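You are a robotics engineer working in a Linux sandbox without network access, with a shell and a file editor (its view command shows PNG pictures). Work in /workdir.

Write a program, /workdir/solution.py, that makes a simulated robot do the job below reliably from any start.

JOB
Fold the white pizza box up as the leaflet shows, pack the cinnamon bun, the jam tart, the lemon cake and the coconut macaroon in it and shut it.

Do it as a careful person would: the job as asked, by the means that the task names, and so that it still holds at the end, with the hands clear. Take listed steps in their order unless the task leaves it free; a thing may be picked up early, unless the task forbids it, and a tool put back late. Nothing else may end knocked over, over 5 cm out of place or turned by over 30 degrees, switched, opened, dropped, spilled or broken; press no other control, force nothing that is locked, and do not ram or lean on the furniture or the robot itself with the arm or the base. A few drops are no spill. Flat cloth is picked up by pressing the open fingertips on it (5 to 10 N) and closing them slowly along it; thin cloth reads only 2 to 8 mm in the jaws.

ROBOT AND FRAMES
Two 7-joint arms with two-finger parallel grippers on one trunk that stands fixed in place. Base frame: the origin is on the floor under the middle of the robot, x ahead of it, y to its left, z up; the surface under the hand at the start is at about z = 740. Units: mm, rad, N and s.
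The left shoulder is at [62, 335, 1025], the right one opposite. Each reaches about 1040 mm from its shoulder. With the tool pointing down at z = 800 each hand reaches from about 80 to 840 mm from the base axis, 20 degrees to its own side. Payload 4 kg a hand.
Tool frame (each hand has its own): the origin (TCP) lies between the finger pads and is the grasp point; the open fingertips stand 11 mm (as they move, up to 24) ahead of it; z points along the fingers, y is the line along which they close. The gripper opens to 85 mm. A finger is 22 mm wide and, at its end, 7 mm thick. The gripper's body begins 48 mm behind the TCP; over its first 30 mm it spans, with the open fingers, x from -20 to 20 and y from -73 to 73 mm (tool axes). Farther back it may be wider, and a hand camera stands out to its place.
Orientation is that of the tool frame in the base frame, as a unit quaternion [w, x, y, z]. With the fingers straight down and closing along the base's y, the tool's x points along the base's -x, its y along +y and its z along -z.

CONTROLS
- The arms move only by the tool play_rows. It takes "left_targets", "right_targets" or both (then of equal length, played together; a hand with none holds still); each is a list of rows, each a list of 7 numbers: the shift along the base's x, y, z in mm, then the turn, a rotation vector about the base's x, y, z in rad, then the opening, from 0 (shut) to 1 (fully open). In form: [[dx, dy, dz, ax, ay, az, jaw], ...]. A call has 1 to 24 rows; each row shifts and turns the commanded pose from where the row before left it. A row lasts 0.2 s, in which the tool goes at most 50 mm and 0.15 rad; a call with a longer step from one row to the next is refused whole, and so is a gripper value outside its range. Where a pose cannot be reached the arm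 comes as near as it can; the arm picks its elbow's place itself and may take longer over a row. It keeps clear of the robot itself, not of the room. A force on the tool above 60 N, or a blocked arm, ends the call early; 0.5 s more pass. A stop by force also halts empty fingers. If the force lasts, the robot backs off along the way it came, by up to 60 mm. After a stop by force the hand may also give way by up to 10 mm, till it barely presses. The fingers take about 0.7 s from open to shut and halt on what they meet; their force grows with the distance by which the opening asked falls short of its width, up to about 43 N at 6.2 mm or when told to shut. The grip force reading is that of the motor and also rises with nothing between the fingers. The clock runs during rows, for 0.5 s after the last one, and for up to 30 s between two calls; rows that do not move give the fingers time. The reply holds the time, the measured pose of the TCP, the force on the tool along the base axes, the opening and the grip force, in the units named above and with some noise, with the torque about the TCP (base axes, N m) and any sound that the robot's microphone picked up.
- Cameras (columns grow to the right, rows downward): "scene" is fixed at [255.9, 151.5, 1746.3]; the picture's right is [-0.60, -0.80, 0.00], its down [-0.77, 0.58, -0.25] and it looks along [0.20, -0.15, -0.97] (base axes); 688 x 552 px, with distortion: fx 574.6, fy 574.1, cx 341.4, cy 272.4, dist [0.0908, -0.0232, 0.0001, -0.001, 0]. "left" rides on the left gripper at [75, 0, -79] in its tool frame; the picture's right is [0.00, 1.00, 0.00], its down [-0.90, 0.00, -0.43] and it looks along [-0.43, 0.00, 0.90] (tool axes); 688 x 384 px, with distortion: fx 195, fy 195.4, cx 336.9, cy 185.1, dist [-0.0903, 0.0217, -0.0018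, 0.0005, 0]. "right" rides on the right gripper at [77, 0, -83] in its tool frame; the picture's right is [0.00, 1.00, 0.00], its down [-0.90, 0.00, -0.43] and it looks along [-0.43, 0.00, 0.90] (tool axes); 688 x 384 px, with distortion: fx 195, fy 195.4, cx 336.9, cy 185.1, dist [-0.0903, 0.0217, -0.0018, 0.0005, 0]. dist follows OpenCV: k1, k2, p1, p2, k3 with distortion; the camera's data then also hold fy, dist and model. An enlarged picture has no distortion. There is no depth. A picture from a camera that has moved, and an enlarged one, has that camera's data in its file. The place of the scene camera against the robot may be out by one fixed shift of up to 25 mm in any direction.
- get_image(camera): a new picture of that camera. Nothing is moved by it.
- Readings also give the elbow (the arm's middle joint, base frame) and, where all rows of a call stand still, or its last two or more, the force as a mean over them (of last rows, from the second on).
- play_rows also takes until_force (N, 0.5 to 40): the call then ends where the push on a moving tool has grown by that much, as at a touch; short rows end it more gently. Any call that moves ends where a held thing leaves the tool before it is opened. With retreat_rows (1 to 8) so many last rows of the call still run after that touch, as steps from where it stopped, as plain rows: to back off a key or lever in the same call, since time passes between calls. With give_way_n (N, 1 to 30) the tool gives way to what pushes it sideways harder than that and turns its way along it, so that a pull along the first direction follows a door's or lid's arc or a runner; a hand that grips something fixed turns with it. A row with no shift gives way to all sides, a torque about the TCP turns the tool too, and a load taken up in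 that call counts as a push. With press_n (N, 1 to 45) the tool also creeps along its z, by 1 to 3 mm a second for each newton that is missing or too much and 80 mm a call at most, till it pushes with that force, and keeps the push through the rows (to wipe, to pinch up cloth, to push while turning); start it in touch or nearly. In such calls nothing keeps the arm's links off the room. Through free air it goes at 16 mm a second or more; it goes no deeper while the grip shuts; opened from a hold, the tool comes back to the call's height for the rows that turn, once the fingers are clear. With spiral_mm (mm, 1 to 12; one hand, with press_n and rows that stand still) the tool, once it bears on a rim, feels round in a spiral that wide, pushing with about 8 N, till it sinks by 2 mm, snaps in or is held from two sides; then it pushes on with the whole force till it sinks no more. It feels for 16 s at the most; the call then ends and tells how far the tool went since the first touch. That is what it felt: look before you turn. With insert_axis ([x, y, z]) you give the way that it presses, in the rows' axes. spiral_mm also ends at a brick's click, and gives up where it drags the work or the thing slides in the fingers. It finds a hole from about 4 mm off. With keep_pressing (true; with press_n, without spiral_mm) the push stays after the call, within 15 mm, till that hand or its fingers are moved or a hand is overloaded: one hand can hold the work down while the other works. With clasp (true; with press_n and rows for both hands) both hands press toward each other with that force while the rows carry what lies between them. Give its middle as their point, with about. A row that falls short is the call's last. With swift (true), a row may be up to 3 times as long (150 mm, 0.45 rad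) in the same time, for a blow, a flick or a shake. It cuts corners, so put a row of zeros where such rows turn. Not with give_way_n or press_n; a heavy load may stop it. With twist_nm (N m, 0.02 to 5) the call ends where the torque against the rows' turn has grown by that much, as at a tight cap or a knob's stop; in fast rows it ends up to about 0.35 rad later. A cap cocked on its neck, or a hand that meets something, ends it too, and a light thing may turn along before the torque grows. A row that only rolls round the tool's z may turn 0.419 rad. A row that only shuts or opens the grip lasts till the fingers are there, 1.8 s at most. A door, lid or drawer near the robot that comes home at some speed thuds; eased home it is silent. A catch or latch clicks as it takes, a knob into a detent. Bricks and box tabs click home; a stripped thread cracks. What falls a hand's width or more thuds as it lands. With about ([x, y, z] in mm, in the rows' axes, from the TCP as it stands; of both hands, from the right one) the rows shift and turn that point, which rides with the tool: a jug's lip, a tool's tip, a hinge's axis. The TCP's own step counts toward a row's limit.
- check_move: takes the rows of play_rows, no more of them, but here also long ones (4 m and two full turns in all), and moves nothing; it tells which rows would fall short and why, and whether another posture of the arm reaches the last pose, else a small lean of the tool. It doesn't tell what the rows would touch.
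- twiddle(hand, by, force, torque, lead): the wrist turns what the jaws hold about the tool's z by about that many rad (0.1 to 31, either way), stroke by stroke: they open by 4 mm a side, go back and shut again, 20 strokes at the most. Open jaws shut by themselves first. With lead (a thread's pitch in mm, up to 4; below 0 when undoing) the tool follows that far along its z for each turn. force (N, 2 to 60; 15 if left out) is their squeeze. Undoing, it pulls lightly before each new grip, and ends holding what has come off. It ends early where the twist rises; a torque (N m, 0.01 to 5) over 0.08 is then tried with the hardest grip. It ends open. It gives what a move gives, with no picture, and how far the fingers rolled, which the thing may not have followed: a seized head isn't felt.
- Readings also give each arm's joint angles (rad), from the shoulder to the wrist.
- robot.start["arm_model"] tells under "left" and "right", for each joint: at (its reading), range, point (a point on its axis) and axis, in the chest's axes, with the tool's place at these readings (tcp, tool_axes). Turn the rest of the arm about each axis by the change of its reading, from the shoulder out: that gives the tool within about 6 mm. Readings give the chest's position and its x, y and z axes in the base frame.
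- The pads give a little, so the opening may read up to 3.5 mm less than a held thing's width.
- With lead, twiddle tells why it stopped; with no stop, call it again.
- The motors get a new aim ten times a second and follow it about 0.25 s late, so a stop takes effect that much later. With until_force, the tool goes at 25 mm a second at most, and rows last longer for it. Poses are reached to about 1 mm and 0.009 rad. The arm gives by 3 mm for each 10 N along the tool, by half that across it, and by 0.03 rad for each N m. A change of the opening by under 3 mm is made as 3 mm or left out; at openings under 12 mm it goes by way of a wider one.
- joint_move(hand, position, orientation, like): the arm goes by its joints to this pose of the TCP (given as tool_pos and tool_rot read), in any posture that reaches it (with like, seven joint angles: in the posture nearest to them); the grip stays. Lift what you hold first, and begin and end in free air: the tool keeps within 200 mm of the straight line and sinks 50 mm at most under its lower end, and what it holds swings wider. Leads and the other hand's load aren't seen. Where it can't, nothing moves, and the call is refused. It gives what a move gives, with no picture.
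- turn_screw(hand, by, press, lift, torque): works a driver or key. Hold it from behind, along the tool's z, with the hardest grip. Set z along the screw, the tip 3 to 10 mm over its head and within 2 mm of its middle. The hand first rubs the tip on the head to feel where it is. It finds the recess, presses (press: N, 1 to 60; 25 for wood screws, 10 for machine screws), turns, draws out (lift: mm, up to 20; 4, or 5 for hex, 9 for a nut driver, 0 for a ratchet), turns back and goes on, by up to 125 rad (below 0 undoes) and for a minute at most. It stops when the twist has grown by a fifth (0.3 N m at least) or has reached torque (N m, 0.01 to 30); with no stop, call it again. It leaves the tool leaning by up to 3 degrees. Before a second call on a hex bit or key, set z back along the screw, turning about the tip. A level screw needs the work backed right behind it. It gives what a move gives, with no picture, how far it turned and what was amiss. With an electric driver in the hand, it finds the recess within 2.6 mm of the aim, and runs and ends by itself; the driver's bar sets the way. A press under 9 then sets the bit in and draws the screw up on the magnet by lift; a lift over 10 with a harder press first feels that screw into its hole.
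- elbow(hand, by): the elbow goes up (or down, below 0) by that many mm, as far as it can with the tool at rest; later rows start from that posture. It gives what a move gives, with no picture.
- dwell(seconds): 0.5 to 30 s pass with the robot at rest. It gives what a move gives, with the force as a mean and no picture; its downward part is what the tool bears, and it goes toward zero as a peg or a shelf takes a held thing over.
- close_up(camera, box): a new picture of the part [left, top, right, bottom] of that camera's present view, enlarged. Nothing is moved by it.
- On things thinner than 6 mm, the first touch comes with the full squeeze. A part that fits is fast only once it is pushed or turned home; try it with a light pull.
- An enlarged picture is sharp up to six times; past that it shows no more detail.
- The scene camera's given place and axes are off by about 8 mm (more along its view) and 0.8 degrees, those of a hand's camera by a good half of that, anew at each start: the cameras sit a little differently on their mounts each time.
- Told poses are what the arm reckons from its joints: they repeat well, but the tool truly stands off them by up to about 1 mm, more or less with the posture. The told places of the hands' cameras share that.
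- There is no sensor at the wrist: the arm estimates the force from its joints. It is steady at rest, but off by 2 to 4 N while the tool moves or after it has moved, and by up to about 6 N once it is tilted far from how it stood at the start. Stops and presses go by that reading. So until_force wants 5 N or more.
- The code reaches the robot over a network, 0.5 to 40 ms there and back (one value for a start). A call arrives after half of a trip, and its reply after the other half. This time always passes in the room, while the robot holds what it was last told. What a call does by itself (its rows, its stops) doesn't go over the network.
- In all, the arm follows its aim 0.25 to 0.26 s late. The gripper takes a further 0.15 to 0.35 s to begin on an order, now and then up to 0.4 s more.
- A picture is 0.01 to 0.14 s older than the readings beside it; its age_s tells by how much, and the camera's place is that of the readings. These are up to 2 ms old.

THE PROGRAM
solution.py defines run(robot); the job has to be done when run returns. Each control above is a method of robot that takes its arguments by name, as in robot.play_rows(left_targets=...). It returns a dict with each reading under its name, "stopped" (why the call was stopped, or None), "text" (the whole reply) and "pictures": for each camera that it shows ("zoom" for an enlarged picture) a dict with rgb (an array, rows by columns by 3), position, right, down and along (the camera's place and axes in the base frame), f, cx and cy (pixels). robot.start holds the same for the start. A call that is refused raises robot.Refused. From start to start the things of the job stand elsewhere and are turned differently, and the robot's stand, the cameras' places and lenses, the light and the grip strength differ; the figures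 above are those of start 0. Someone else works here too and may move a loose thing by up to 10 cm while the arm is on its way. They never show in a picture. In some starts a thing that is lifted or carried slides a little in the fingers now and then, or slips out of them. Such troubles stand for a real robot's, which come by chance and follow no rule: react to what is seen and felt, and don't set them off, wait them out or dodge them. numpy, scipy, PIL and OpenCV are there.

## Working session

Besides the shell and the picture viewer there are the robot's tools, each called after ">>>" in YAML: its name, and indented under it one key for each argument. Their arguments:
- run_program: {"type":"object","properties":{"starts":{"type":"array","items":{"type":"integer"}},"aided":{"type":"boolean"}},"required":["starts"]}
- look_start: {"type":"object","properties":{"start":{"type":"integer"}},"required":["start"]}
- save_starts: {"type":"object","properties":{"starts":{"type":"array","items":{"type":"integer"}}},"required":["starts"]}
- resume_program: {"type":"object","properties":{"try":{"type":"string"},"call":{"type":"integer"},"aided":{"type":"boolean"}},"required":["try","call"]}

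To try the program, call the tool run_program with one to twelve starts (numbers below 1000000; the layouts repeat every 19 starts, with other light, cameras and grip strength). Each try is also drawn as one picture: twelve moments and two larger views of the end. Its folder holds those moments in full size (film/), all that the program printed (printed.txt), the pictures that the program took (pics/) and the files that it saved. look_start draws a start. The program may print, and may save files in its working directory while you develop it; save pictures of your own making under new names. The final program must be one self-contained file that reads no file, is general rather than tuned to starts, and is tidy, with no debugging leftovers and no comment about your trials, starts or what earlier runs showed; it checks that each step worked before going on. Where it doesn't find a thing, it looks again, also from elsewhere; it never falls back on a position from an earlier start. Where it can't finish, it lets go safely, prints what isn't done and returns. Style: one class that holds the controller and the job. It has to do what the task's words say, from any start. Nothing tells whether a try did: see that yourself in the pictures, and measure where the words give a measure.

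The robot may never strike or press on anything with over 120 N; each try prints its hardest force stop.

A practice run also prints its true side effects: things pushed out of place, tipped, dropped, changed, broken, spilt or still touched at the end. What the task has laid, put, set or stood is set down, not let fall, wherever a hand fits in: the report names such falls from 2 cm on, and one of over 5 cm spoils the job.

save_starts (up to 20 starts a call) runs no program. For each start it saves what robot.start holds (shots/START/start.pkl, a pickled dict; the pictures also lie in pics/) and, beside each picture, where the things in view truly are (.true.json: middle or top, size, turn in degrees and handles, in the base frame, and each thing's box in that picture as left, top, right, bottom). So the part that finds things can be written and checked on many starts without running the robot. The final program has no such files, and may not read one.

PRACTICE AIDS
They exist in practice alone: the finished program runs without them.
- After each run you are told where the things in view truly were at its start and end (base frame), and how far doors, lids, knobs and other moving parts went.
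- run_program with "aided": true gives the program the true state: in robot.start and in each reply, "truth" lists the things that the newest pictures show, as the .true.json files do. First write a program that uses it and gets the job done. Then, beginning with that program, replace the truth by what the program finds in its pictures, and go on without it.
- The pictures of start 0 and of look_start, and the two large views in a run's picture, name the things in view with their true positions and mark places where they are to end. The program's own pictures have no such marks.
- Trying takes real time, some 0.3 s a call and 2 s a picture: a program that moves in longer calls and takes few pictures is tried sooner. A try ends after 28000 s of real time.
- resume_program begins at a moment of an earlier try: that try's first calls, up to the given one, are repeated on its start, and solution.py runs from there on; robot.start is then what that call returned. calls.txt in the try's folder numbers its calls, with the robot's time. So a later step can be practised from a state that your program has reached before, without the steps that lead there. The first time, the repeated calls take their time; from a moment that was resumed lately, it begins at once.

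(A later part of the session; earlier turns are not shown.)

View /workdir/pics/m0.png

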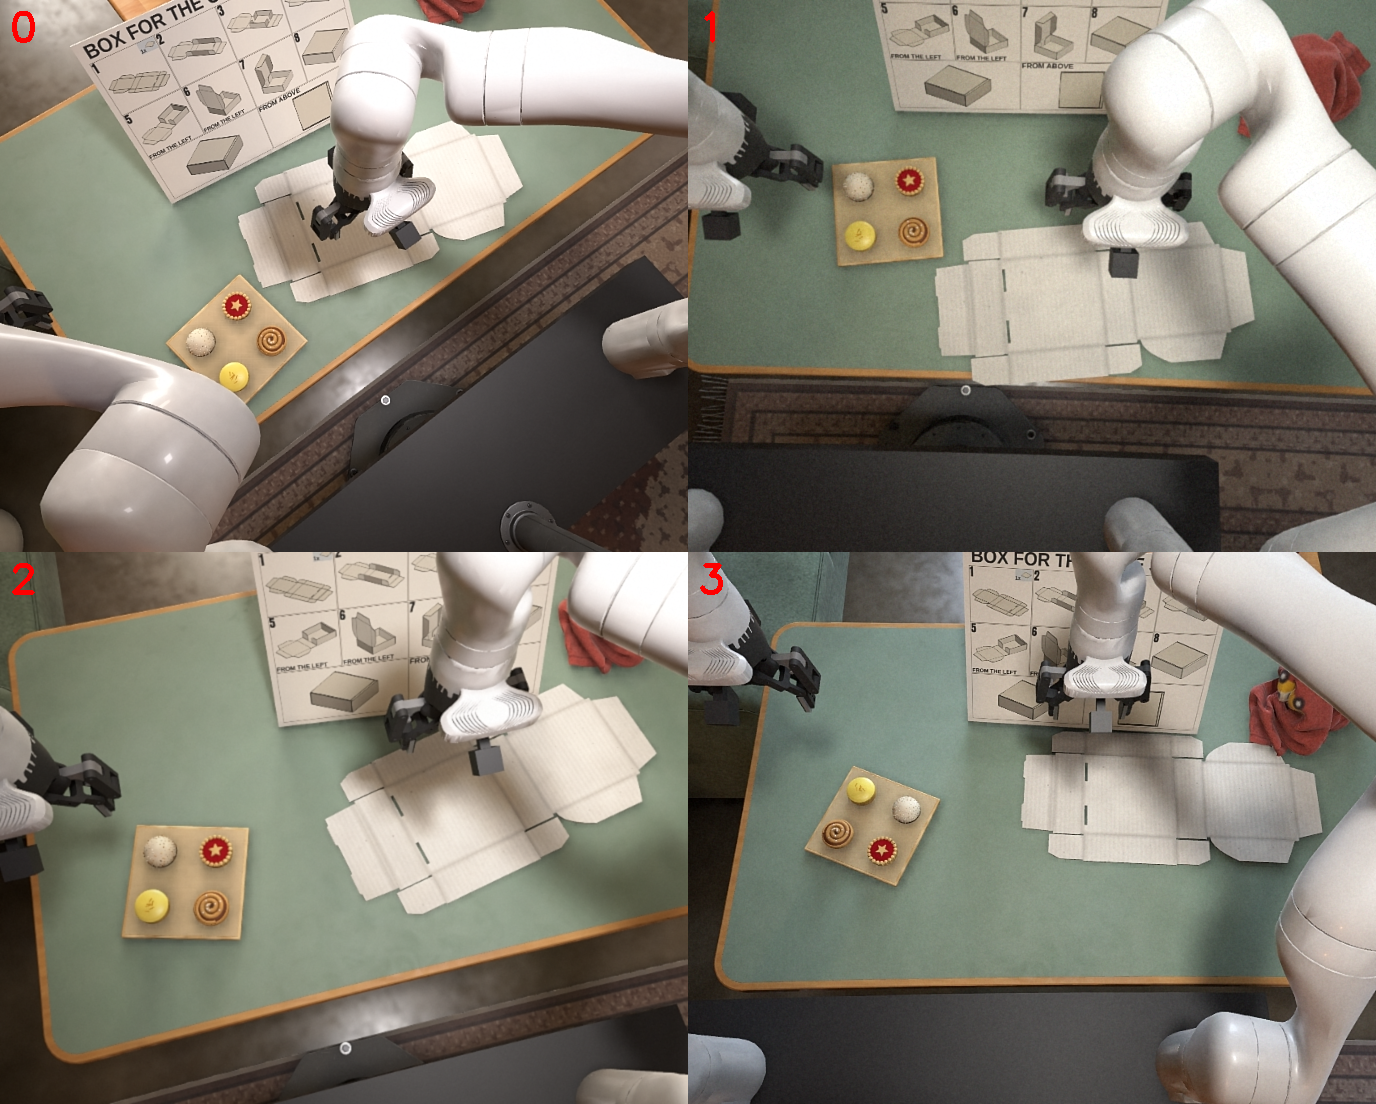

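View /workdir/pics/m4.png

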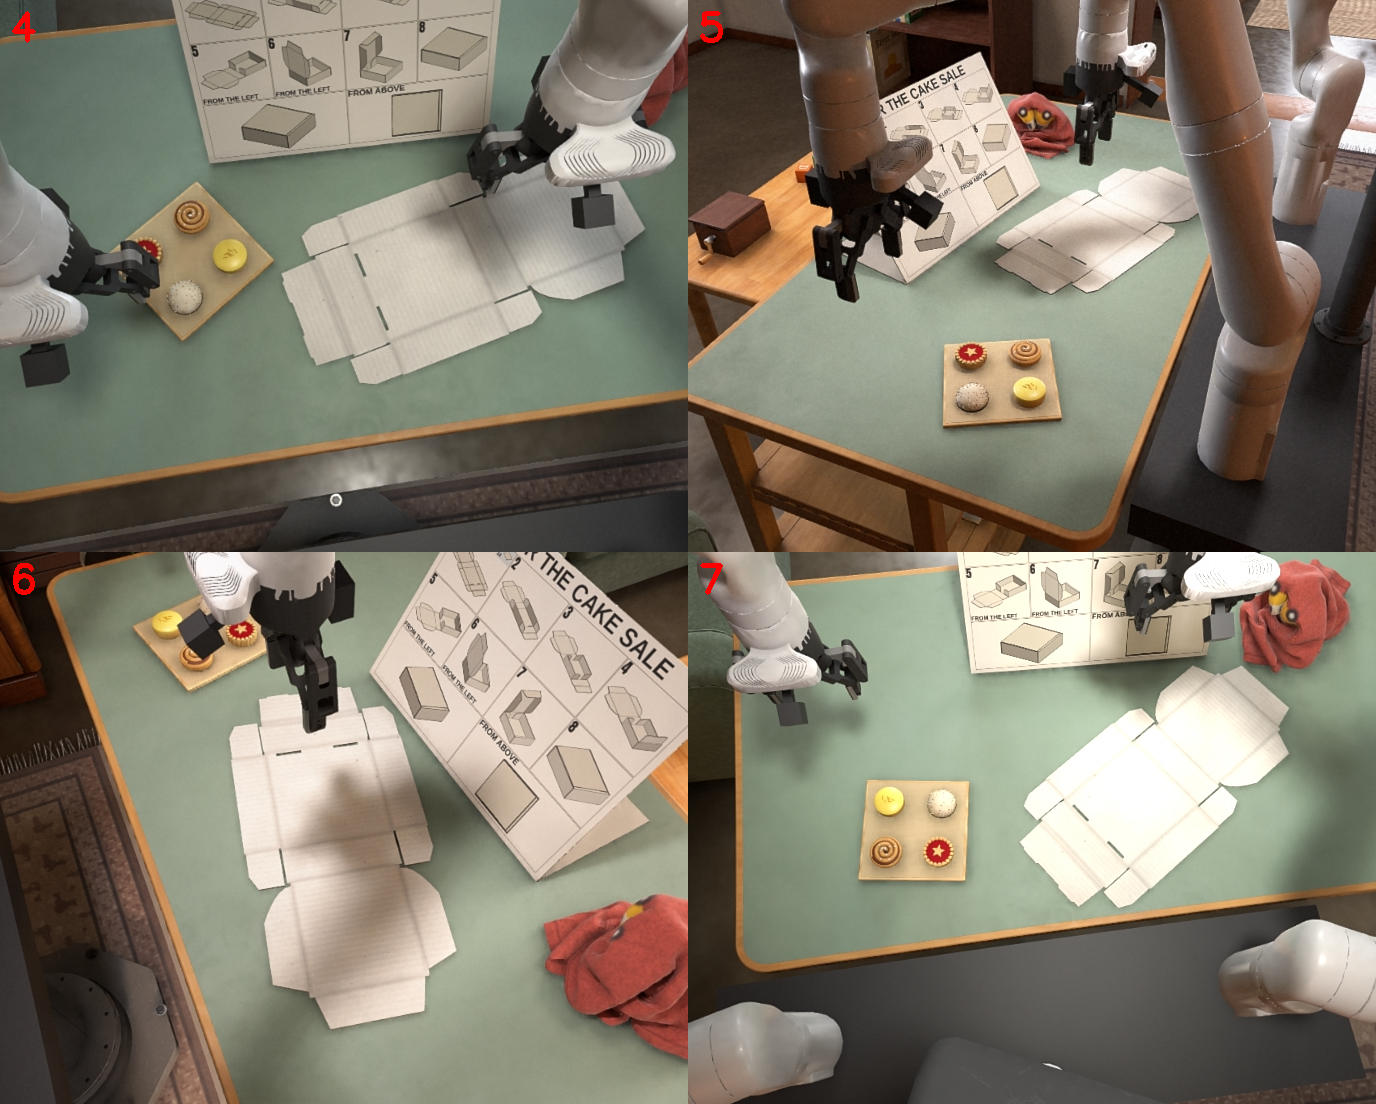

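View /workdir/pics/m8.png

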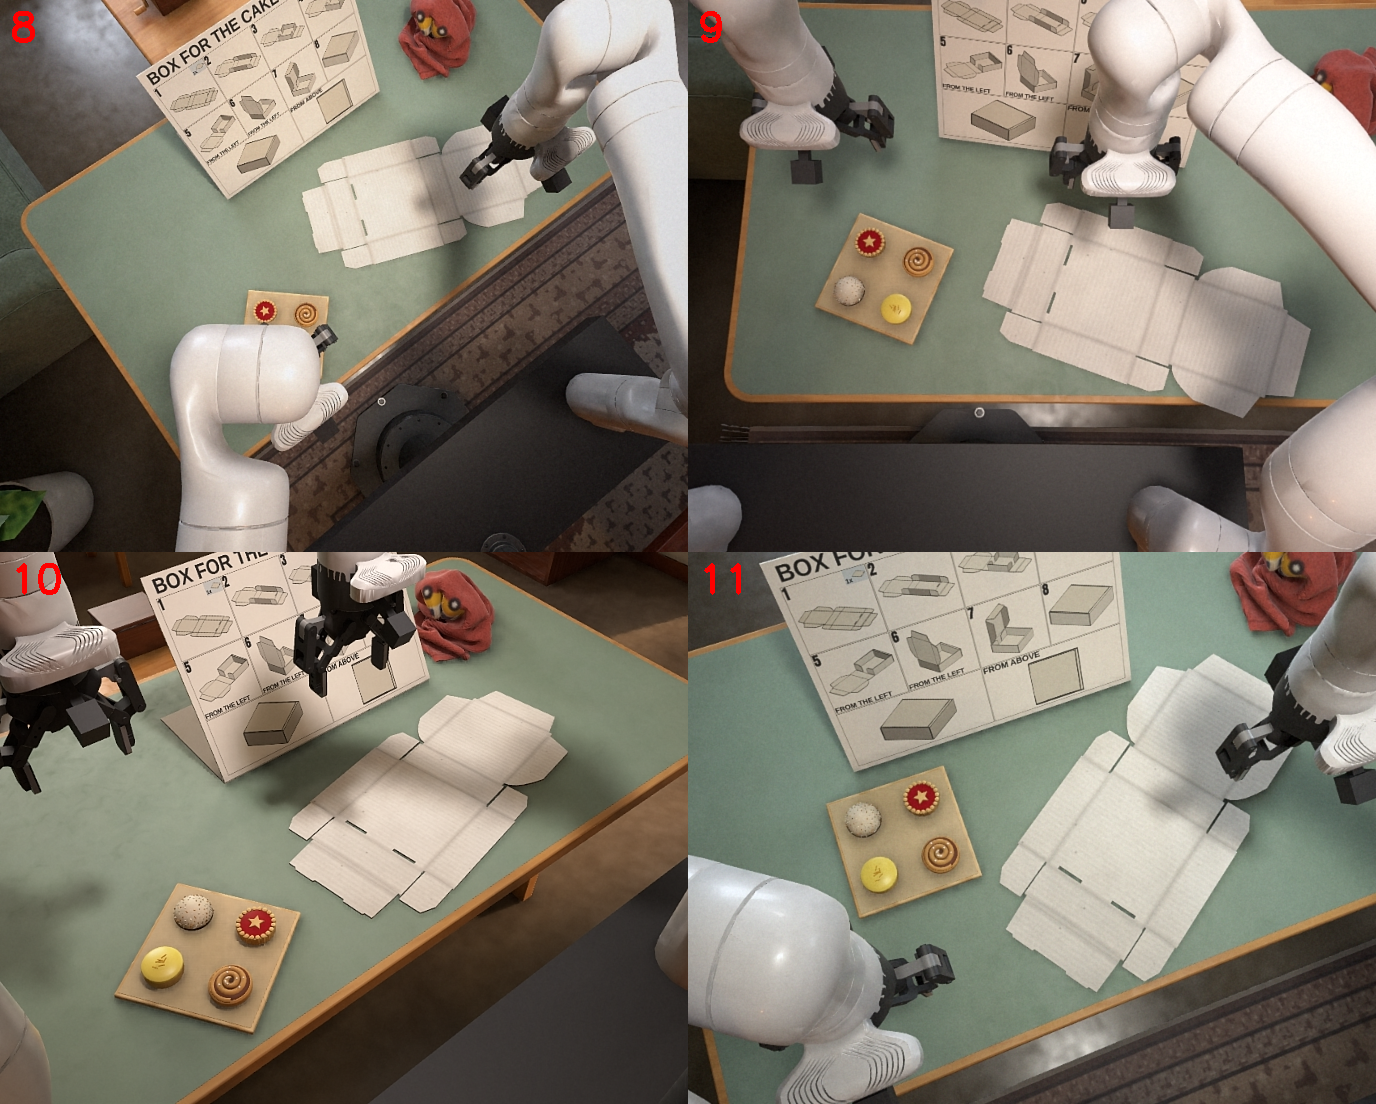

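View /workdir/pics/m12.png

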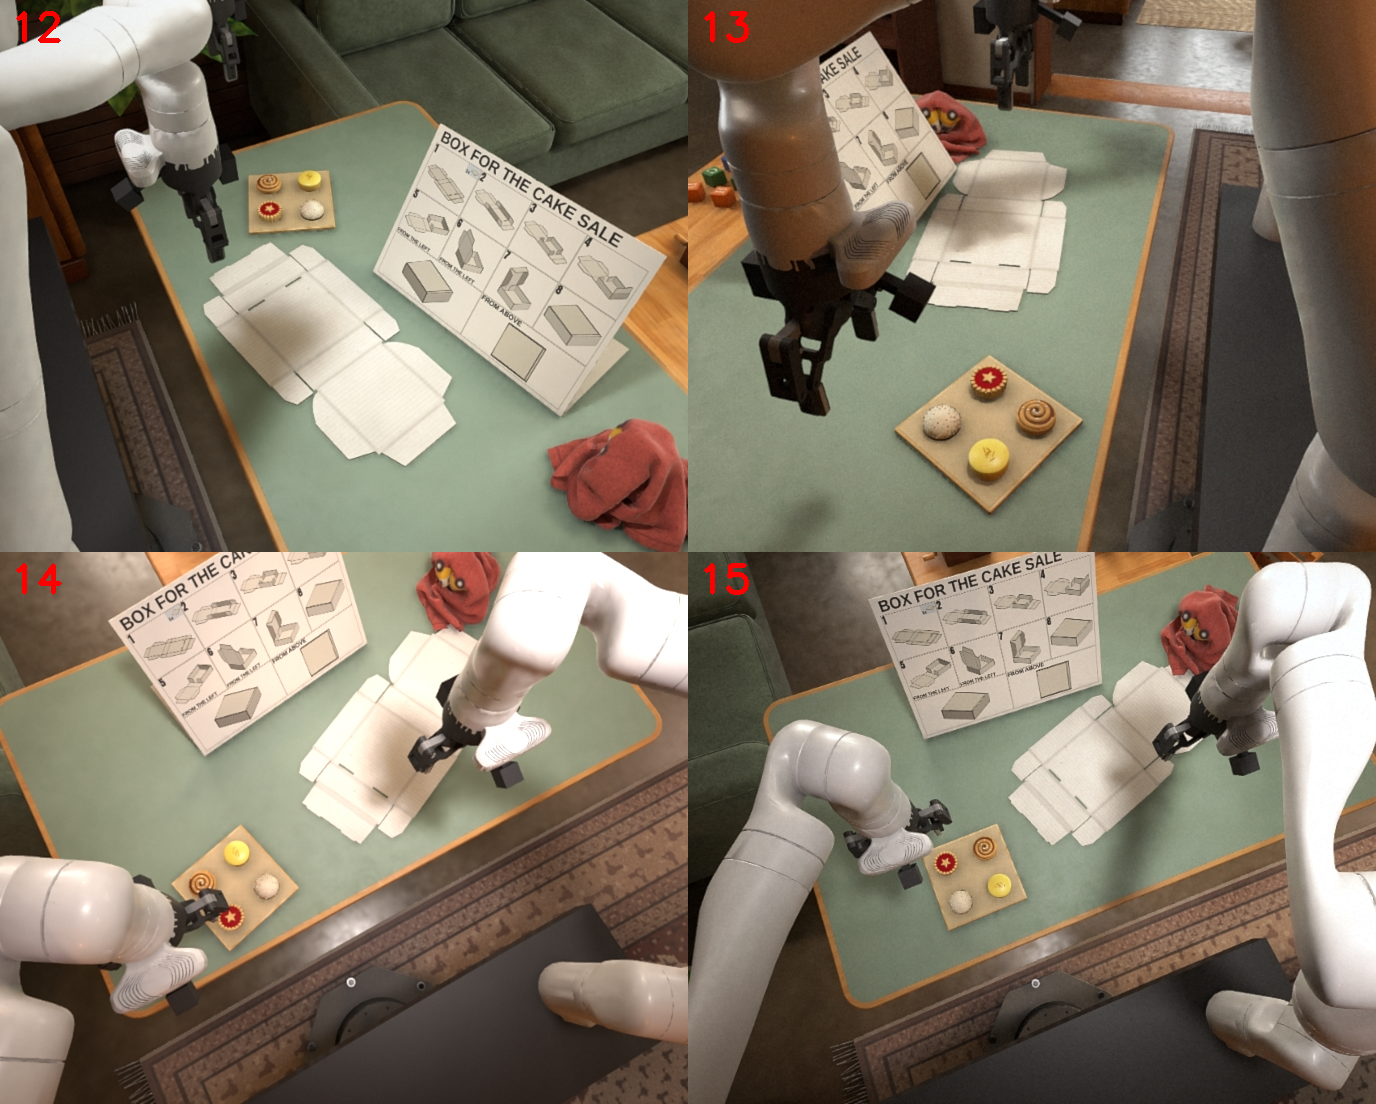

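View /workdir/pics/m16.png

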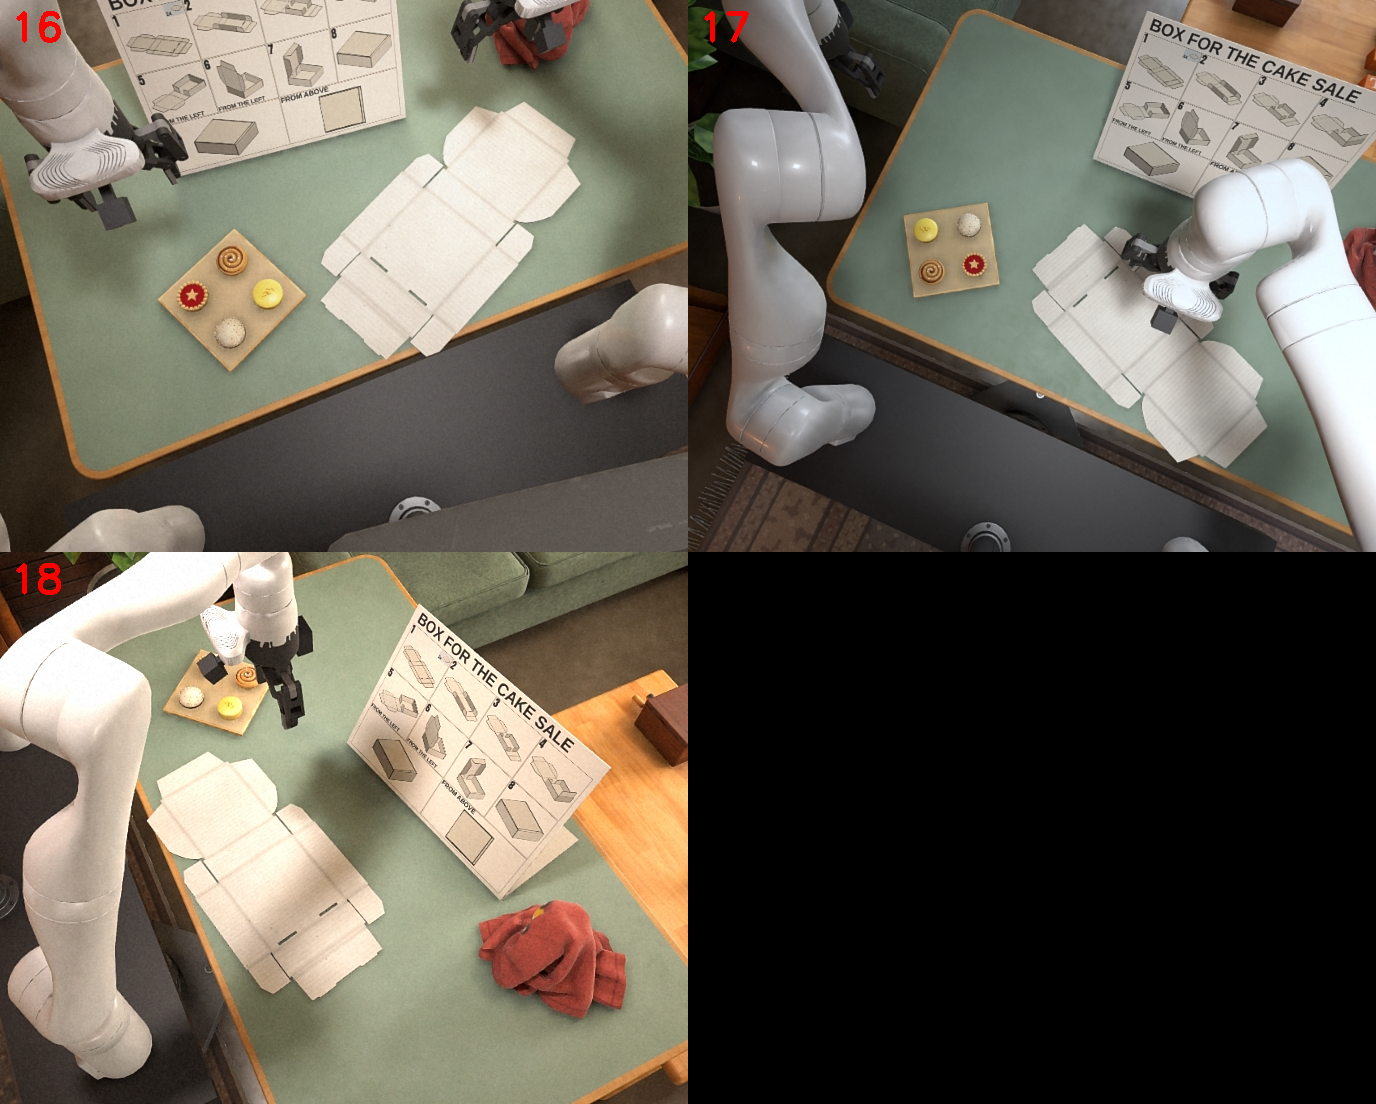

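```bash
cd /workdir; cat > solution.py <<'E'
import numpy as np, cv2, pickle
def run(robot):
    out={}
    for n,b in dict(l1=[395,130,545,250],l2=[510,180,670,308],l3=[370,195,520,315],l4=[470,255,630,390],b1=[195,230,345,350],b2=[295,325,475,470],g=[130,150,280,270]).items():
        r=robot.close_up(camera='scene',box=b)
        print(n,r['text'], r.keys())
        out[n]=r['pictures']['zoom']
    r=robot.play_rows(right_targets=[[0,0,0,0,0,0,0]]*5)
    print(r['text'],r.keys(),r['pictures'].keys())
    print(r.get('truth'))
    r=robot.dwell(seconds=0.5)
    print(r['text'],r.keys(),r['pictures'].keys())
    pickle.dump(out,open('z.pkl','wb'))
E
```

```text
(no output)
```

>>> run_program:
  starts: [12]
  aided: true

```text
start 12: the program ran to its end; ended at 3 s after 9 calls; force stops 0; side effects: none; picture: runs/002_start12/film.png
truly, at the start (base frame, mm): white pizza box middle [518.0, -2.0, 741.0], turned -166.0 degrees; cinnamon bun middle [597.0, 335.0, 759.0], turned -111.0 degrees; white pizza box inside top [518.0, -4.0, 743.0], turned -166.0 degrees; jam tart middle [567.0, 257.0, 759.0], turned -31.0 degrees; lemon cake middle [675.0, 305.0, 760.0], turned 49.0 degrees; coconut macaroon middle [645.0, 227.0, 761.0], turned 129.0 degrees; small cake board middle [621.0, 281.0, 744.0], turned 69.0 degrees; white pizza box right side middle [420.0, -28.0, 741.0], turned to -0.0 degrees (shut 90.0, open 0.0); white pizza box right back ear middle [446.0, -130.0, 741.0], turned to 0.0 degrees (shut 90.0, open 0.0); white pizza box right front ear middle [393.0, 77.0, 741.0], turned to -0.0 degrees (shut 90.0, open 0.0); white pizza box back wall middle [544.0, -105.0, 741.0], turned to -0.0 degrees (shut 90.0, open 0.0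); white pizza box front wall middle [491.0, 100.0, 741.0], turned to -0.0 degrees (shut 90.0, open 0.0); white pizza box right lid wing middle [482.0, -229.0, 741.0], turned to 0.0 degrees (shut 90.0, open 0.0); white pizza box wall top middle [484.0, 127.0, 741.0], turned to -0.0 degrees (shut 90.0, open 0.0); white pizza box inner wall middle [478.0, 154.0, 741.0], turned to 0.0 degrees (shut 90.0, open 0.0); white pizza box left front ear middle [589.0, 127.0, 741.0], turned to -0.0 degrees (shut 90.0, open 0.0)
truly, at the end (base frame, mm): white pizza box middle [518.0, -2.0, 741.0], turned -166.0 degrees; cinnamon bun middle [597.0, 335.0, 759.0], turned -111.0 degrees; white pizza box inside top [518.0, -4.0, 743.0], turned -166.0 degrees; jam tart middle [567.0, 257.0, 759.0], turned -31.0 degrees; lemon cake middle [675.0, 305.0, 760.0], turned 49.0 degrees; coconut macaroon middle [645.0, 227.0, 761.0], turned 129.0 degrees; small cake board middle [621.0, 281.0, 744.0], turned 69.0 degrees; white pizza box right side middle [420.0, -28.0, 741.0], turned to -0.0 degrees (shut 90.0, open 0.0); white pizza box right back ear middle [446.0, -130.0, 741.0], turned to 0.0 degrees (shut 90.0, open 0.0); white pizza box right front ear middle [393.0, 77.0, 741.0], turned to -0.0 degrees (shut 90.0, open 0.0); white pizza box back wall middle [544.0, -105.0, 741.0], turned to -0.0 degrees (shut 90.0, open 0.0); white pizza box front wall middle [491.0, 100.0, 741.0], turned to -0.0 degrees (shut 90.0, open 0.0); white pizza box right lid wing middle [482.0, -229.0, 741.0], turned to 0.0 degrees (shut 90.0, open 0.0); white pizza box wall top middle [484.0, 127.0, 741.0], turned to -0.0 degrees (shut 90.0, open 0.0); white pizza box inner wall middle [478.0, 154.0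, 741.0], turned to 0.0 degrees (shut 90.0, open 0.0); white pizza box left front ear middle [589.0, 127.0, 741.0], turned to -0.0 degrees (shut 90.0, open 0.0)
truly, parts that move: white pizza box right side turns from 90 (shut) to 0 (open) degrees: -0 at the start, -0 to -0 on the way, -0 at the end; white pizza box right back ear turns from 90 (shut) to 0 (open) degrees: 0 at the start, 0 to 0 on the way, 0 at the end; white pizza box right front ear turns from 90 (shut) to 0 (open) degrees: -0 at the start, -0 to -0 on the way, -0 at the end; white pizza box back wall turns from 90 (shut) to 0 (open) degrees: -0 at the start, -0 to -0 on the way, -0 at the end; white pizza box front wall turns from 90 (shut) to 0 (open) degrees: -0 at the start, -0 to -0 on the way, -0 at the end; white pizza box right lid wing turns from 90 (shut) to 0 (open) degrees: 0 at the start, 0 to 0 on the way, 0 at the end; white pizza box wall top turns from 90 (shut) to 0 (open) degrees: -0 at the start, -0 to -0 on the way, -0 at the end; white pizza box inner wall turns from 90 (shut) to 0 (open) degrees: 0 at the start, 0 to 0 on the way, 0 at the end
.0, 741.0], 'now': -0.0, 'shut_open': [90.0, 0.0]}, {'name': 'white pizza box back wall', 'centre': [544.0, -105.0, 741.0], 'moves': 'turns', 'axis': [-0.97, -0.25, 0.0], 'pivot': [538.0, -82.0, 741.0], 'now': -0.0, 'shut_open': [90.0, 0.0]}, {'name': 'white pizza box front wall', 'centre': [491.0, 100.0, 741.0], 'moves': 'turns', 'axis': [0.97, 0.25, 0.0], 'pivot': [497.0, 77.0, 741.0], 'now': -0.0, 'shut_open': [90.0, 0.0]}, {'name': 'white pizza box right lid wing', 'centre': [482.0, -229.0, 741.0], 'handles': [[471.0, -243.0, 741.0]], 'moves': 'turns', 'axis': [-0.25, 0.97, 0.0], 'pivot': [499.0, -221.0, 741.0], 'now': 0.0, 'shut_open':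 [90.0, 0.0]}, {'name': 'white pizza box wall top', 'centre': [484.0, 127.0, 741.0], 'moves': 'turns', 'axis': [0.97, 0.25, 0.0], 'pivot': [485.0, 124.0, 741.0], 'now': -0.0, 'shut_open': [90.0, 0.0]}, {'name': 'white pizza box inner wall', 'centre': [478.0, 154.0, 741.0], 'handles': [[474.0, 170.0, 741.0]], 'moves': 'turns', 'axis': [0.97, 0.25, 0.0], 'pivot': [484.0, 131.0, 741.0], 'now': 0.0, 'shut_open': [90.0, 0.0]}, {'name': 'white pizza box left front ear', 'centre': [589.0, 127.0, 741.0], 'handles': [[574.0, 146.0, 741.0]], 'moves': 'turns', 'axis': [0.97, 0.25, 0.0], 'pivot': [597.0, 99.0, 741.0], 'now': -0.0, 'shut_open': [90.0, 0.0]}]
time_s: 3.5
left_tool_pos: [570.8, 452.5, 983.0]
left_tool_rot: [0.001, 0.0, 1.0, 0.0]
left_force: [0.2, 0.1, -0.2]
left_mean force: [0.16, 0.11, -0.17]
left_ft_torque: [-0.02, 0.04, 0.01]
left_opening: 85.1
left_finger_force: 0.0
left_joint angles: [0.202, 0.642, 0.808, 1.319, -0.459, 1.367, -2.548]
left_elbow: [312.0, 285.9, 1358.9]
right_tool_pos: [373.3, -50.8, 1070.8]
right_tool_rot: [0.001, 0.0, 1.0, 0.0]
right_force: [0.0, -0.1, 0.1]
right_mean force: [0.01, -0.07, 0.09]
right_ft_torque: [0.02, 0.0, 0.0]
right_opening: 0.0
right_finger_force: 20.3
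right_joint angles: [0.62, 0.269, -0.143, 1.466, 0.038, 1.408, 2.377]
right_elbow: [153.0, -270.0, 1431.1]
chest position: [0.0, 0.1, 1024.7]
chest axes: [[1.0, 0.0, 0.0], [0.0, 1.0, 0.0], [0.0, 0.0, 1.0]] dict_keys(['stopped', 'text', 'time_s', 'left_tool_pos', 'left_tool_rot', 'left_force', 'left_mean force', 'left_ft_torque', 'left_opening', 'left_finger_force', 'left_joint angles', 'left_elbow', 'right_tool_pos', 'right_tool_rot', 'right_force', 'right_mean force', 'right_ft_torque', 'right_opening', 'right_finger_force', 'right_joint angles', 'right_elbow', 'chest position', 'chest axes', 'truth', 'pictures']) dict_keys([])
```

```bash
cd /workdir; ls -R runs | head -60; cat runs/002_start12/calls.txt; head -c 1500 runs/002_start12/printed.txt; grep -o "dict_keys(\['[a-z', ]*\])" runs/002_start12/printed.txt; python3 -c "
import pickle,cv2,numpy as np
z=pickle.load(open('runs/002_start12/z.pkl','rb'))
for k in z: print(k,z[k]['rgb'].shape, {a:b for a,b in z[k].items() if a!='rgb'})
f=lambda k:cv2.resize(z[k]['rgb'][:,:,::-1],(800,640),interpolation=cv2.INTER_CUBIC)
cv2.imwrite('pics/l.png',np.vstack([np.hstack([f('l1'),f('l2')]),np.hstack([f('l3'),f('l4')])]))
cv2.imwrite('pics/b.png',np.vstack([np.hstack([f('b1'),f('b2')])]))
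"
```

```text
runs:
002_start12

runs/002_start12:
calls.txt
film
film.png
pics
printed.txt
solution.py
z.pkl

runs/002_start12/film:
00_0s.png
01_0s.png
02_0s.png
03_0s.png
04_0s.png
05_0s.png
06_3s.png
07_3s.png
08_3s.png
09_3s.png
10_3s.png
11_3s.png

runs/002_start12/pics:
000_left.json
000_left.png
000_right.json
000_right.png
000_scene.json
000_scene.png
001_zoom.json
001_zoom.png
002_zoom.json
002_zoom.png
003_zoom.json
003_zoom.png
004_zoom.json
004_zoom.png
005_zoom.json
005_zoom.png
006_zoom.json
006_zoom.png
007_zoom.json
007_zoom.png
1 0.0 s close_up
2 0.1 s close_up
3 0.1 s close_up
4 0.2 s close_up
5 0.2 s close_up
6 0.2 s close_up
7 0.3 s close_up
8 2.4 s play_rows
9 3.5 s dwell
l1 4.58 times; it has an f, cx and cy of its own dict_keys(['stopped', 'text', '4.58 times; it has an f, cx and cy of its own', 'truth', 'pictures'])
l2 4.30 times; it has an f, cx and cy of its own dict_keys(['stopped', 'text', '4.30 times; it has an f, cx and cy of its own', 'truth', 'pictures'])
l3 4.56 times; it has an f, cx and cy of its own dict_keys(['stopped', 'text', '4.56 times; it has an f, cx and cy of its own', 'truth', 'pictures'])
l4 4.07 times; it has an f, cx and cy of its own dict_keys(['stopped', 'text', '4.07 times; it has an f, cx and cy of its own', 'truth', 'pictures'])
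b1 4.56 times; it has an f, cx and cy of its own dict_keys(['stopped', 'text', '4.56 times; it has an f, cx and cy of its own', 'truth', 'pictures'])
b2 3.80 times; it has an f, cx and cy of its own dict_keys(['stopped', 'text', '3.80 times; it has an f, cx and cy of its own', 'truth', 'pictures'])
g 4.58 times; it has an f, cx and cy of its own dict_keys(['stopped', 'text', '4.58 times; it has an f, cx and cy of its own', 'truth', 'pictures'])
time_s: 2.4
left_tool_pos: [570.8, 452.5, 983.0]
left_tool_rot: [0.001, 0.0, 1.0, 0.0]
left_force: [0.1, 0.2, -0.2]
left_mean force: [0.16, 0.11, -0.16]
left_ft_torque: [-0.02, 0.02, 0.01]
left_opening: 85.1
left_finger_force: 0.1
left_joint angles: [0.202, 0.642, 0.808, 1.319, -0.459, 1.367, -2.548]
left_elbow: [312.0, 285.9, 1358.9]
right_tool_pos: [373.3, -50.7, 1070.8]
right_tool_rot: [0.001, 0.0, 1.0, 0.0]
right_force: [0.0, -0.1, 0.1]
right_l1 (548, 688, 3) {'position': array([ 241.5, -752.1, 1793.7]), 'right': array([ 0.8992, -0.4376,  0.    ]), 'down': array([-0.3275, -0.6729, -0.6633]), 'along': array([ 0.2903,  0.5964, -0.7484]), 'f': 3350.4, 'cx': -241.5, 'cy': 649.8, 'age_s': 0.077}
l2 (548, 688, 3) {'position': array([ 241.5, -752.1, 1793.7]), 'right': array([ 0.8992, -0.4376,  0.    ]), 'down': array([-0.3275, -0.6729, -0.6633]), 'along': array([ 0.2903,  0.5964, -0.7484]), 'f': 3147.1, 'cx': -712.1, 'cy': 395.3, 'age_s': 0.051}
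l3 (548, 688, 3) {'position': array([ 241.5, -752.1, 1793.7]), 'right': array([ 0.8992, -0.4376,  0.    ]), 'down': array([-0.3275, -0.6729, -0.6633]), 'along': array([ 0.2903,  0.5964, -0.7484]), 'f': 3341.5, 'cx': -127.1, 'cy': 353.2, 'age_s': 0.091}
l4 (548, 688, 3) {'position': array([ 241.5, -752.1, 1793.7]), 'right': array([ 0.8992, -0.4376,  0.    ]), 'down': array([-0.3275, -0.6729, -0.6633]), 'along': array([ 0.2903,  0.5964, -0.7484]), 'f': 2981.3, 'cx': -497.5, 'cy': 70.8, 'age_s': 0.064}
b1 (548, 688, 3) {'position': array([ 241.5, -752.1, 1793.7]), 'right': array([ 0.8992, -0.4376,  0.    ]), 'down': array([-0.3275, -0.6729, -0.6633]), 'along': array([ 0.2903,  0.5964, -0.7484]), 'f': 3341.5, 'cx': 668.4, 'cy': 193.6, 'age_s': 0.104}
b2 (548, 688, 3) {'position': array([ 241.5, -752.1, 1793.7]), 'right': array([ 0.8992, -0.4376,  0.    ]), 'down': array([-0.3275, -0.6729, -0.6633]), 'along': array([ 0.2903,  0.5964, -0.7484]), 'f': 2784.6, 'cx': 178.6, 'cy': -199.6, 'age_s': 0.078}
g (548, 688, 3) {'position': array([ 241.5, -752.1, 1793.7]), 'right': array([ 0.8992, -0.4376,  0.    ]), 'down': array([-0.3275, -0.6729, -0.6633]), 'along': array([ 0.2903,  0.5964, -0.7484]), 'f': 3350.4, 'cx': 963.8, 'cy': 558.8, 'age_s': 0.051}
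```

View /workdir/pics/l.png

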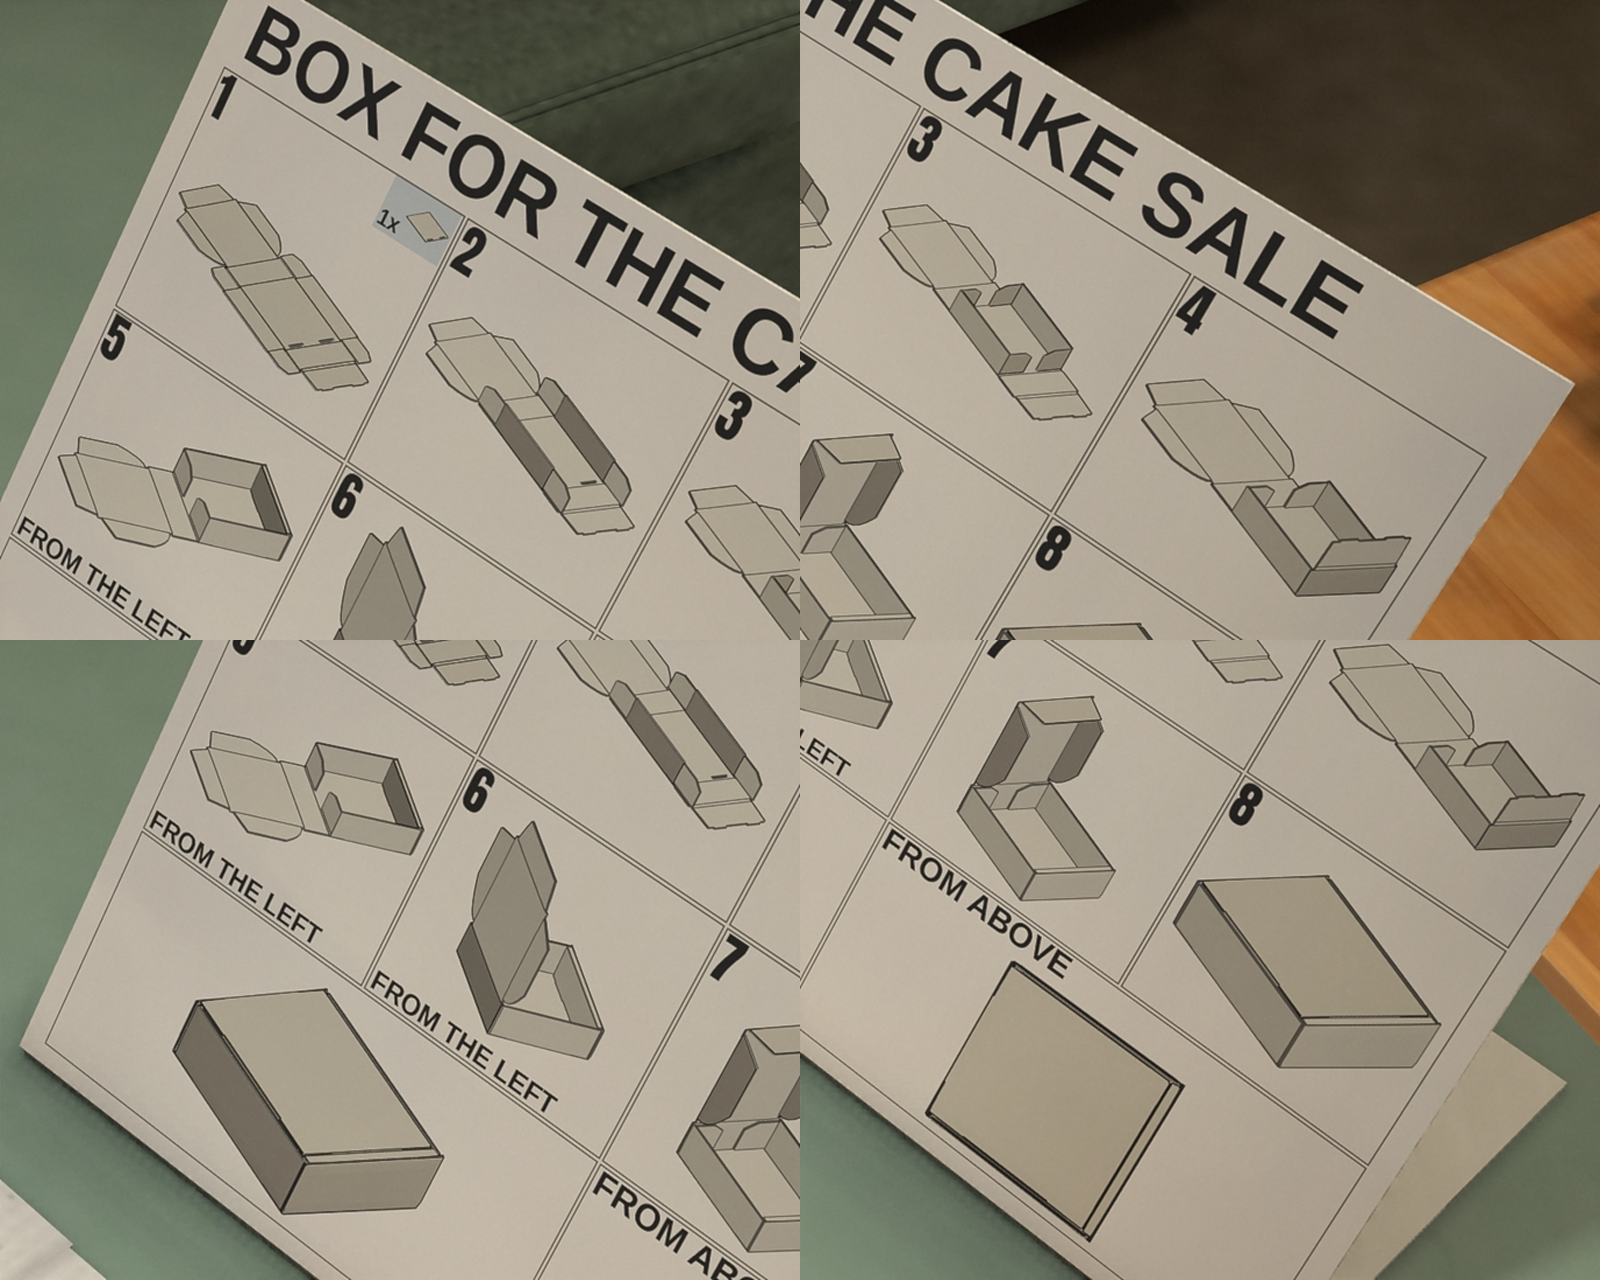

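View /workdir/pics/b.png

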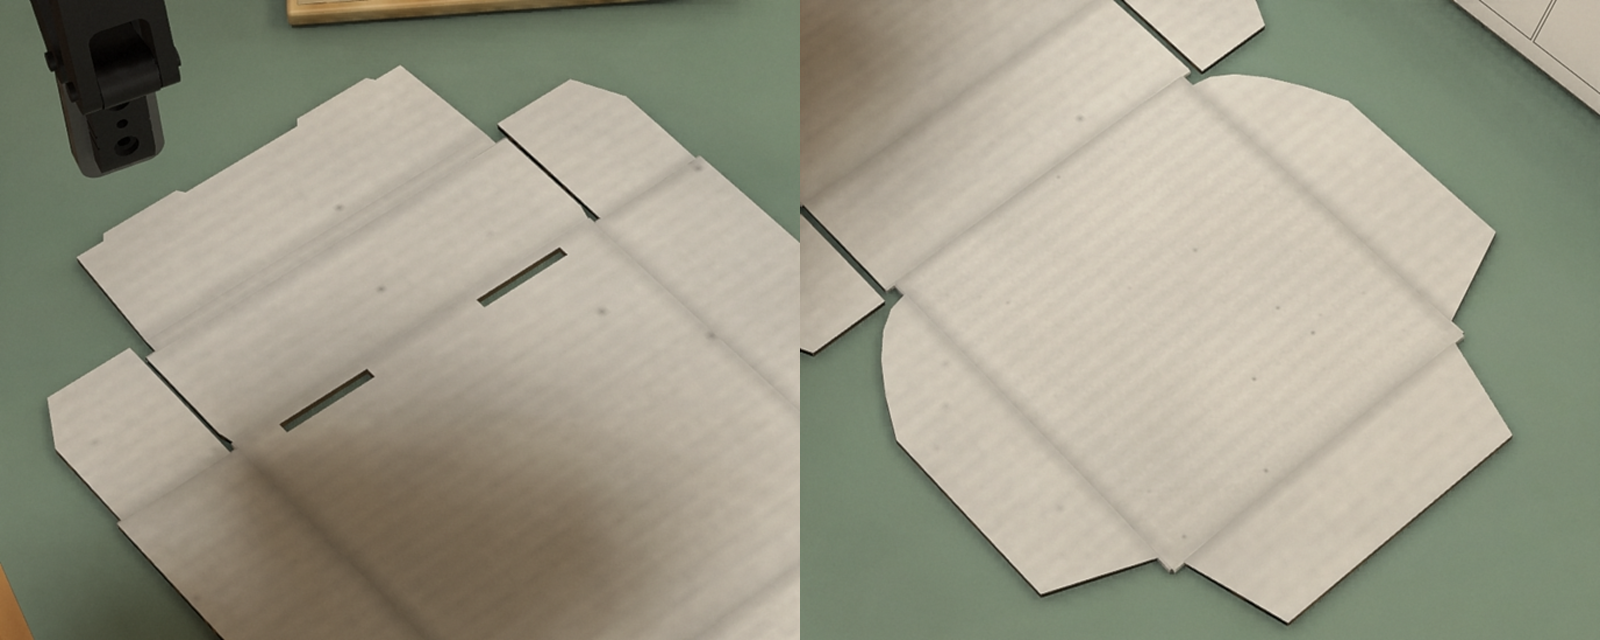

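```bash
cd /workdir; mkdir -p dev; cat > dev/geo.py <<'E'
import json,numpy as np,pickle
def things(i):
    T={}
    for c in ['scene','left','right']:
        for t in json.load(open(f'/workdir/shots/{i}/pics/000_{c}.true.json'))['things']: T[t['name']]=t
    return T
if __name__=='__main__':
    np.set_printoptions(precision=2,suppress=True)
    A={}
    for i in range(19):
        T=things(i); b=T['white pizza box']
        # refine yaw with symmetric parts
        pts=[T[n][k] for n in T for k in ('centre','pivot') if n.split('box ')[-1] in ('front wall','wall top','inner wall','back wall','lid','lid flap') and k in T[n]]+[b['centre']]
        pts=np.array(pts)[:,:2]; m=pts.mean(0); d=np.linalg.svd(pts-m)[2][0]
        a=np.radians(b['yaw']); ey=np.array([-np.sin(a),np.cos(a)]); 
        if d@ey<0:d=-d
        ey=d; ex=np.array([ey[1],-ey[0]]); c=np.array(b['centre'][:2]); c=c+ex*((m-c)@ex)
        R=np.array([ex,ey])
        for n,t in T.items():
            if 'pivot' in t:
                A.setdefault(n,[]).append(np.r_[R@(np.array(t['pivot'][:2])-c),R@(np.array(t['centre'][:2])-c),R@np.array(t['axis'][:2]),R@(np.array(t['handles'][0][:2])-c) if 'handles' in t else [0,0]])
        print(i,[ (n,T[n]['centre'],T[n].get('size'),T[n].get('yaw')) for n in T if n in('pizza box leaflet','small cake board')])
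    for n in A: print(n,len(A[n]),np.mean(A[n],0),np.std(A[n],0).max())
E
python3 dev/geo.py
```

```text
0 []
1 [('small cake board', [544.0, 79.0, 744.0], [170.0, 170.0, 9.0], -172.0)]
2 [('small cake board', [489.0, 166.0, 744.0], [170.0, 170.0, 9.0], 165.0), ('pizza box leaflet', [779.0, -236.0, 873.0], [420.0, 193.0, 265.0], -96.0)]
3 [('pizza box leaflet', [730.0, -207.0, 873.0], [420.0, 193.0, 265.0], -94.0), ('small cake board', [446.0, 164.0, 744.0], [170.0, 170.0, 9.0], 67.0)]
4 [('small cake board', [567.0, 147.0, 744.0], [170.0, 170.0, 9.0], -55.0)]
5 [('small cake board', [408.0, 333.0, 744.0], [170.0, 170.0, 9.0], -152.0)]
6 [('small cake board', [533.0, 295.0, 744.0], [170.0, 170.0, 9.0], -167.0)]
7 [('small cake board', [369.0, 153.0, 744.0], [170.0, 170.0, 9.0], 82.0), ('pizza box leaflet', [729.0, -183.0, 873.0], [420.0, 193.0, 265.0], -93.0)]
8 [('small cake board', [527.0, 85.0, 744.0], [170.0, 170.0, 9.0], -132.0)]
9 [('small cake board', [423.0, 98.0, 744.0], [170.0, 170.0, 9.0], -111.0), ('pizza box leaflet', [739.0, -200.0, 873.0], [420.0, 193.0, 265.0], -97.0)]
10 [('pizza box leaflet', [764.0, -247.0, 873.0], [420.0, 193.0, 265.0], -89.0), ('small cake board', [419.0, 129.0, 744.0], [170.0, 170.0, 9.0], 126.0)]
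11 []
12 [('small cake board', [621.0, 281.0, 744.0], [170.0, 170.0, 9.0], 69.0)]
13 [('small cake board', [426.0, 227.0, 744.0], [170.0, 170.0, 9.0], 154.0)]
14 [('small cake board', [508.0, 114.0, 744.0], [170.0, 170.0, 9.0], 15.0)]
15 [('small cake board', [491.0, 31.0, 744.0], [170.0, 170.0, 9.0], -90.0)]
16 [('small cake board', [367.0, 141.0, 744.0], [170.0, 170.0, 9.0], -65.0)]
17 []
18 [('small cake board', [450.0, 252.0, 744.0], [170.0, 170.0, 9.0], -47.0), ('pizza box leaflet', [757.0, -156.0, 873.0], [420.0, 193.0, 265.0], -78.0)]
white pizza box right side 17 [ 76.45   0.01 101.2   -0.07  -0.    -1.     0.     0.  ] 0.4056425862177264
white pizza box right front ear 11 [ 101.86  -78.23  101.01 -107.43   -1.      0.     96.77 -130.36] 0.4077291323816149
white pizza box front wall 15 [   0.02  -81.72   -0.06 -106.19   -1.      0.      0.      0.  ] 0.3861607282851264
white pizza box right back ear 15 [101.79  78.09 100.98 105.63   1.    -0.    96.7  126.74] 0.39193676366740915
white pizza box wall top 11 [  -0.08 -130.82    0.11 -134.13   -1.      0.      0.      0.  ] 0.4809909119835103
white pizza box back wall 19 [  0.07  81.61  -0.06 106.34   1.    -0.     0.     0.  ] 0.4350807215275971
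white pizza box inner wall 12 [   0.02 -137.44    0.03 -161.66   -1.      0.     -0.01 -177.84] 0.4111038107276679
white pizza box left side 16 [ -76.47   -0.13 -101.28   -0.08    0.      1.      0.      0.  ] 0.41988603624257315
white pizza box left front ear 11 [-101.79  -78.31 -101.05 -107.52   -1.      0.    -91.19 -130.24] 0.4697423006826606
white pizza box left back ear 13 [-101.72   78.25 -100.9   105.74    1.     -0.    -91.23  126.61] 0.48596274723210414
white pizza box left lid wing 7 [ -72.11  207.23  -90.93  210.37    0.      1.   -104.94  221.85] 0.3811520648945928
white pizza box lid 9 [  0.03 130.57   0.02 207.31   1.    -0.     0.     0.  ] 0.36316729680308946
white pizza box right lid wing 8 [ 72.11 207.21  91.13 210.34  -0.    -1.   105.08 221.74] 0.38289894397888385
white pizza box lid flap 3 [  0.06 283.42  -0.07 303.36   1.    -0.     0.38 316.07] 0.30850541021354777
```

```bash
cd /workdir; cat > solution.py <<'E'
import numpy as np, cv2, pickle
from scipy.spatial.transform import Rotation as Rot
def proj(p,P):
    d=np.array(P)-p['position']; x=d@p['right']/(d@p['along']); y=d@p['down']/(d@p['along'])
    k=p.get('dist',np.zeros(5)); r=x*x+y*y; s=1+k[0]*r+k[1]*r*r
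    return np.array([p['cx']+p['f']*x*s,p['cy']+p.get('fy',p['f'])*y*s])
def run(robot):
    out={}
    p=robot.start['pictures']['scene']
    def z(n,P,w):
        c=proj(p,P); b=[int(c[0]-w),int(c[1]-w*.8),int(c[0]+w),int(c[1]+w*.8)]
        r=robot.close_up(camera='scene',box=b); out[n]=r['pictures']['zoom']
    T={t['name']:t for t in robot.start['truth']}
    b=T['white pizza box']; a=np.radians(b['yaw']); ey=np.array([-np.sin(a),np.cos(a),0]); c=np.array(b['centre'])
    for i,y in enumerate([-110,70,230]): z(f'b{i}',c+ey*y,110)
    # hand in profile under the scene camera
    cam=p['position']; al=p['along']
    P=cam+al*560
    zt=np.array([0.3,1,0.]); zt-=al*(zt@al); zt/=np.linalg.norm(zt)
    for n,xt in (('x',-al),('y',np.cross(zt,al))):
        R=np.array([xt,np.cross(zt,xt),zt]).T
        q=Rot.from_matrix(R).as_quat()[[3,0,1,2]]
        r=robot.joint_move(hand='right',position=list(P),orientation=list(q))
        for j in (1,0.55,0.25,0):
            r=robot.play_rows(right_targets=[[0,0,0,0,0,0,j]]*2)
            out[f'r{n}{j}']={k:v for k,v in r.items() if k!='truth'}
            z(f'{n}{j}',P-zt*30,85)
            if j in(0,1): z(f'{n}{j}w',P-zt*130,170)
    pickle.dump(out,open('z.pkl','wb'))
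E
```

```text
(no output)
```

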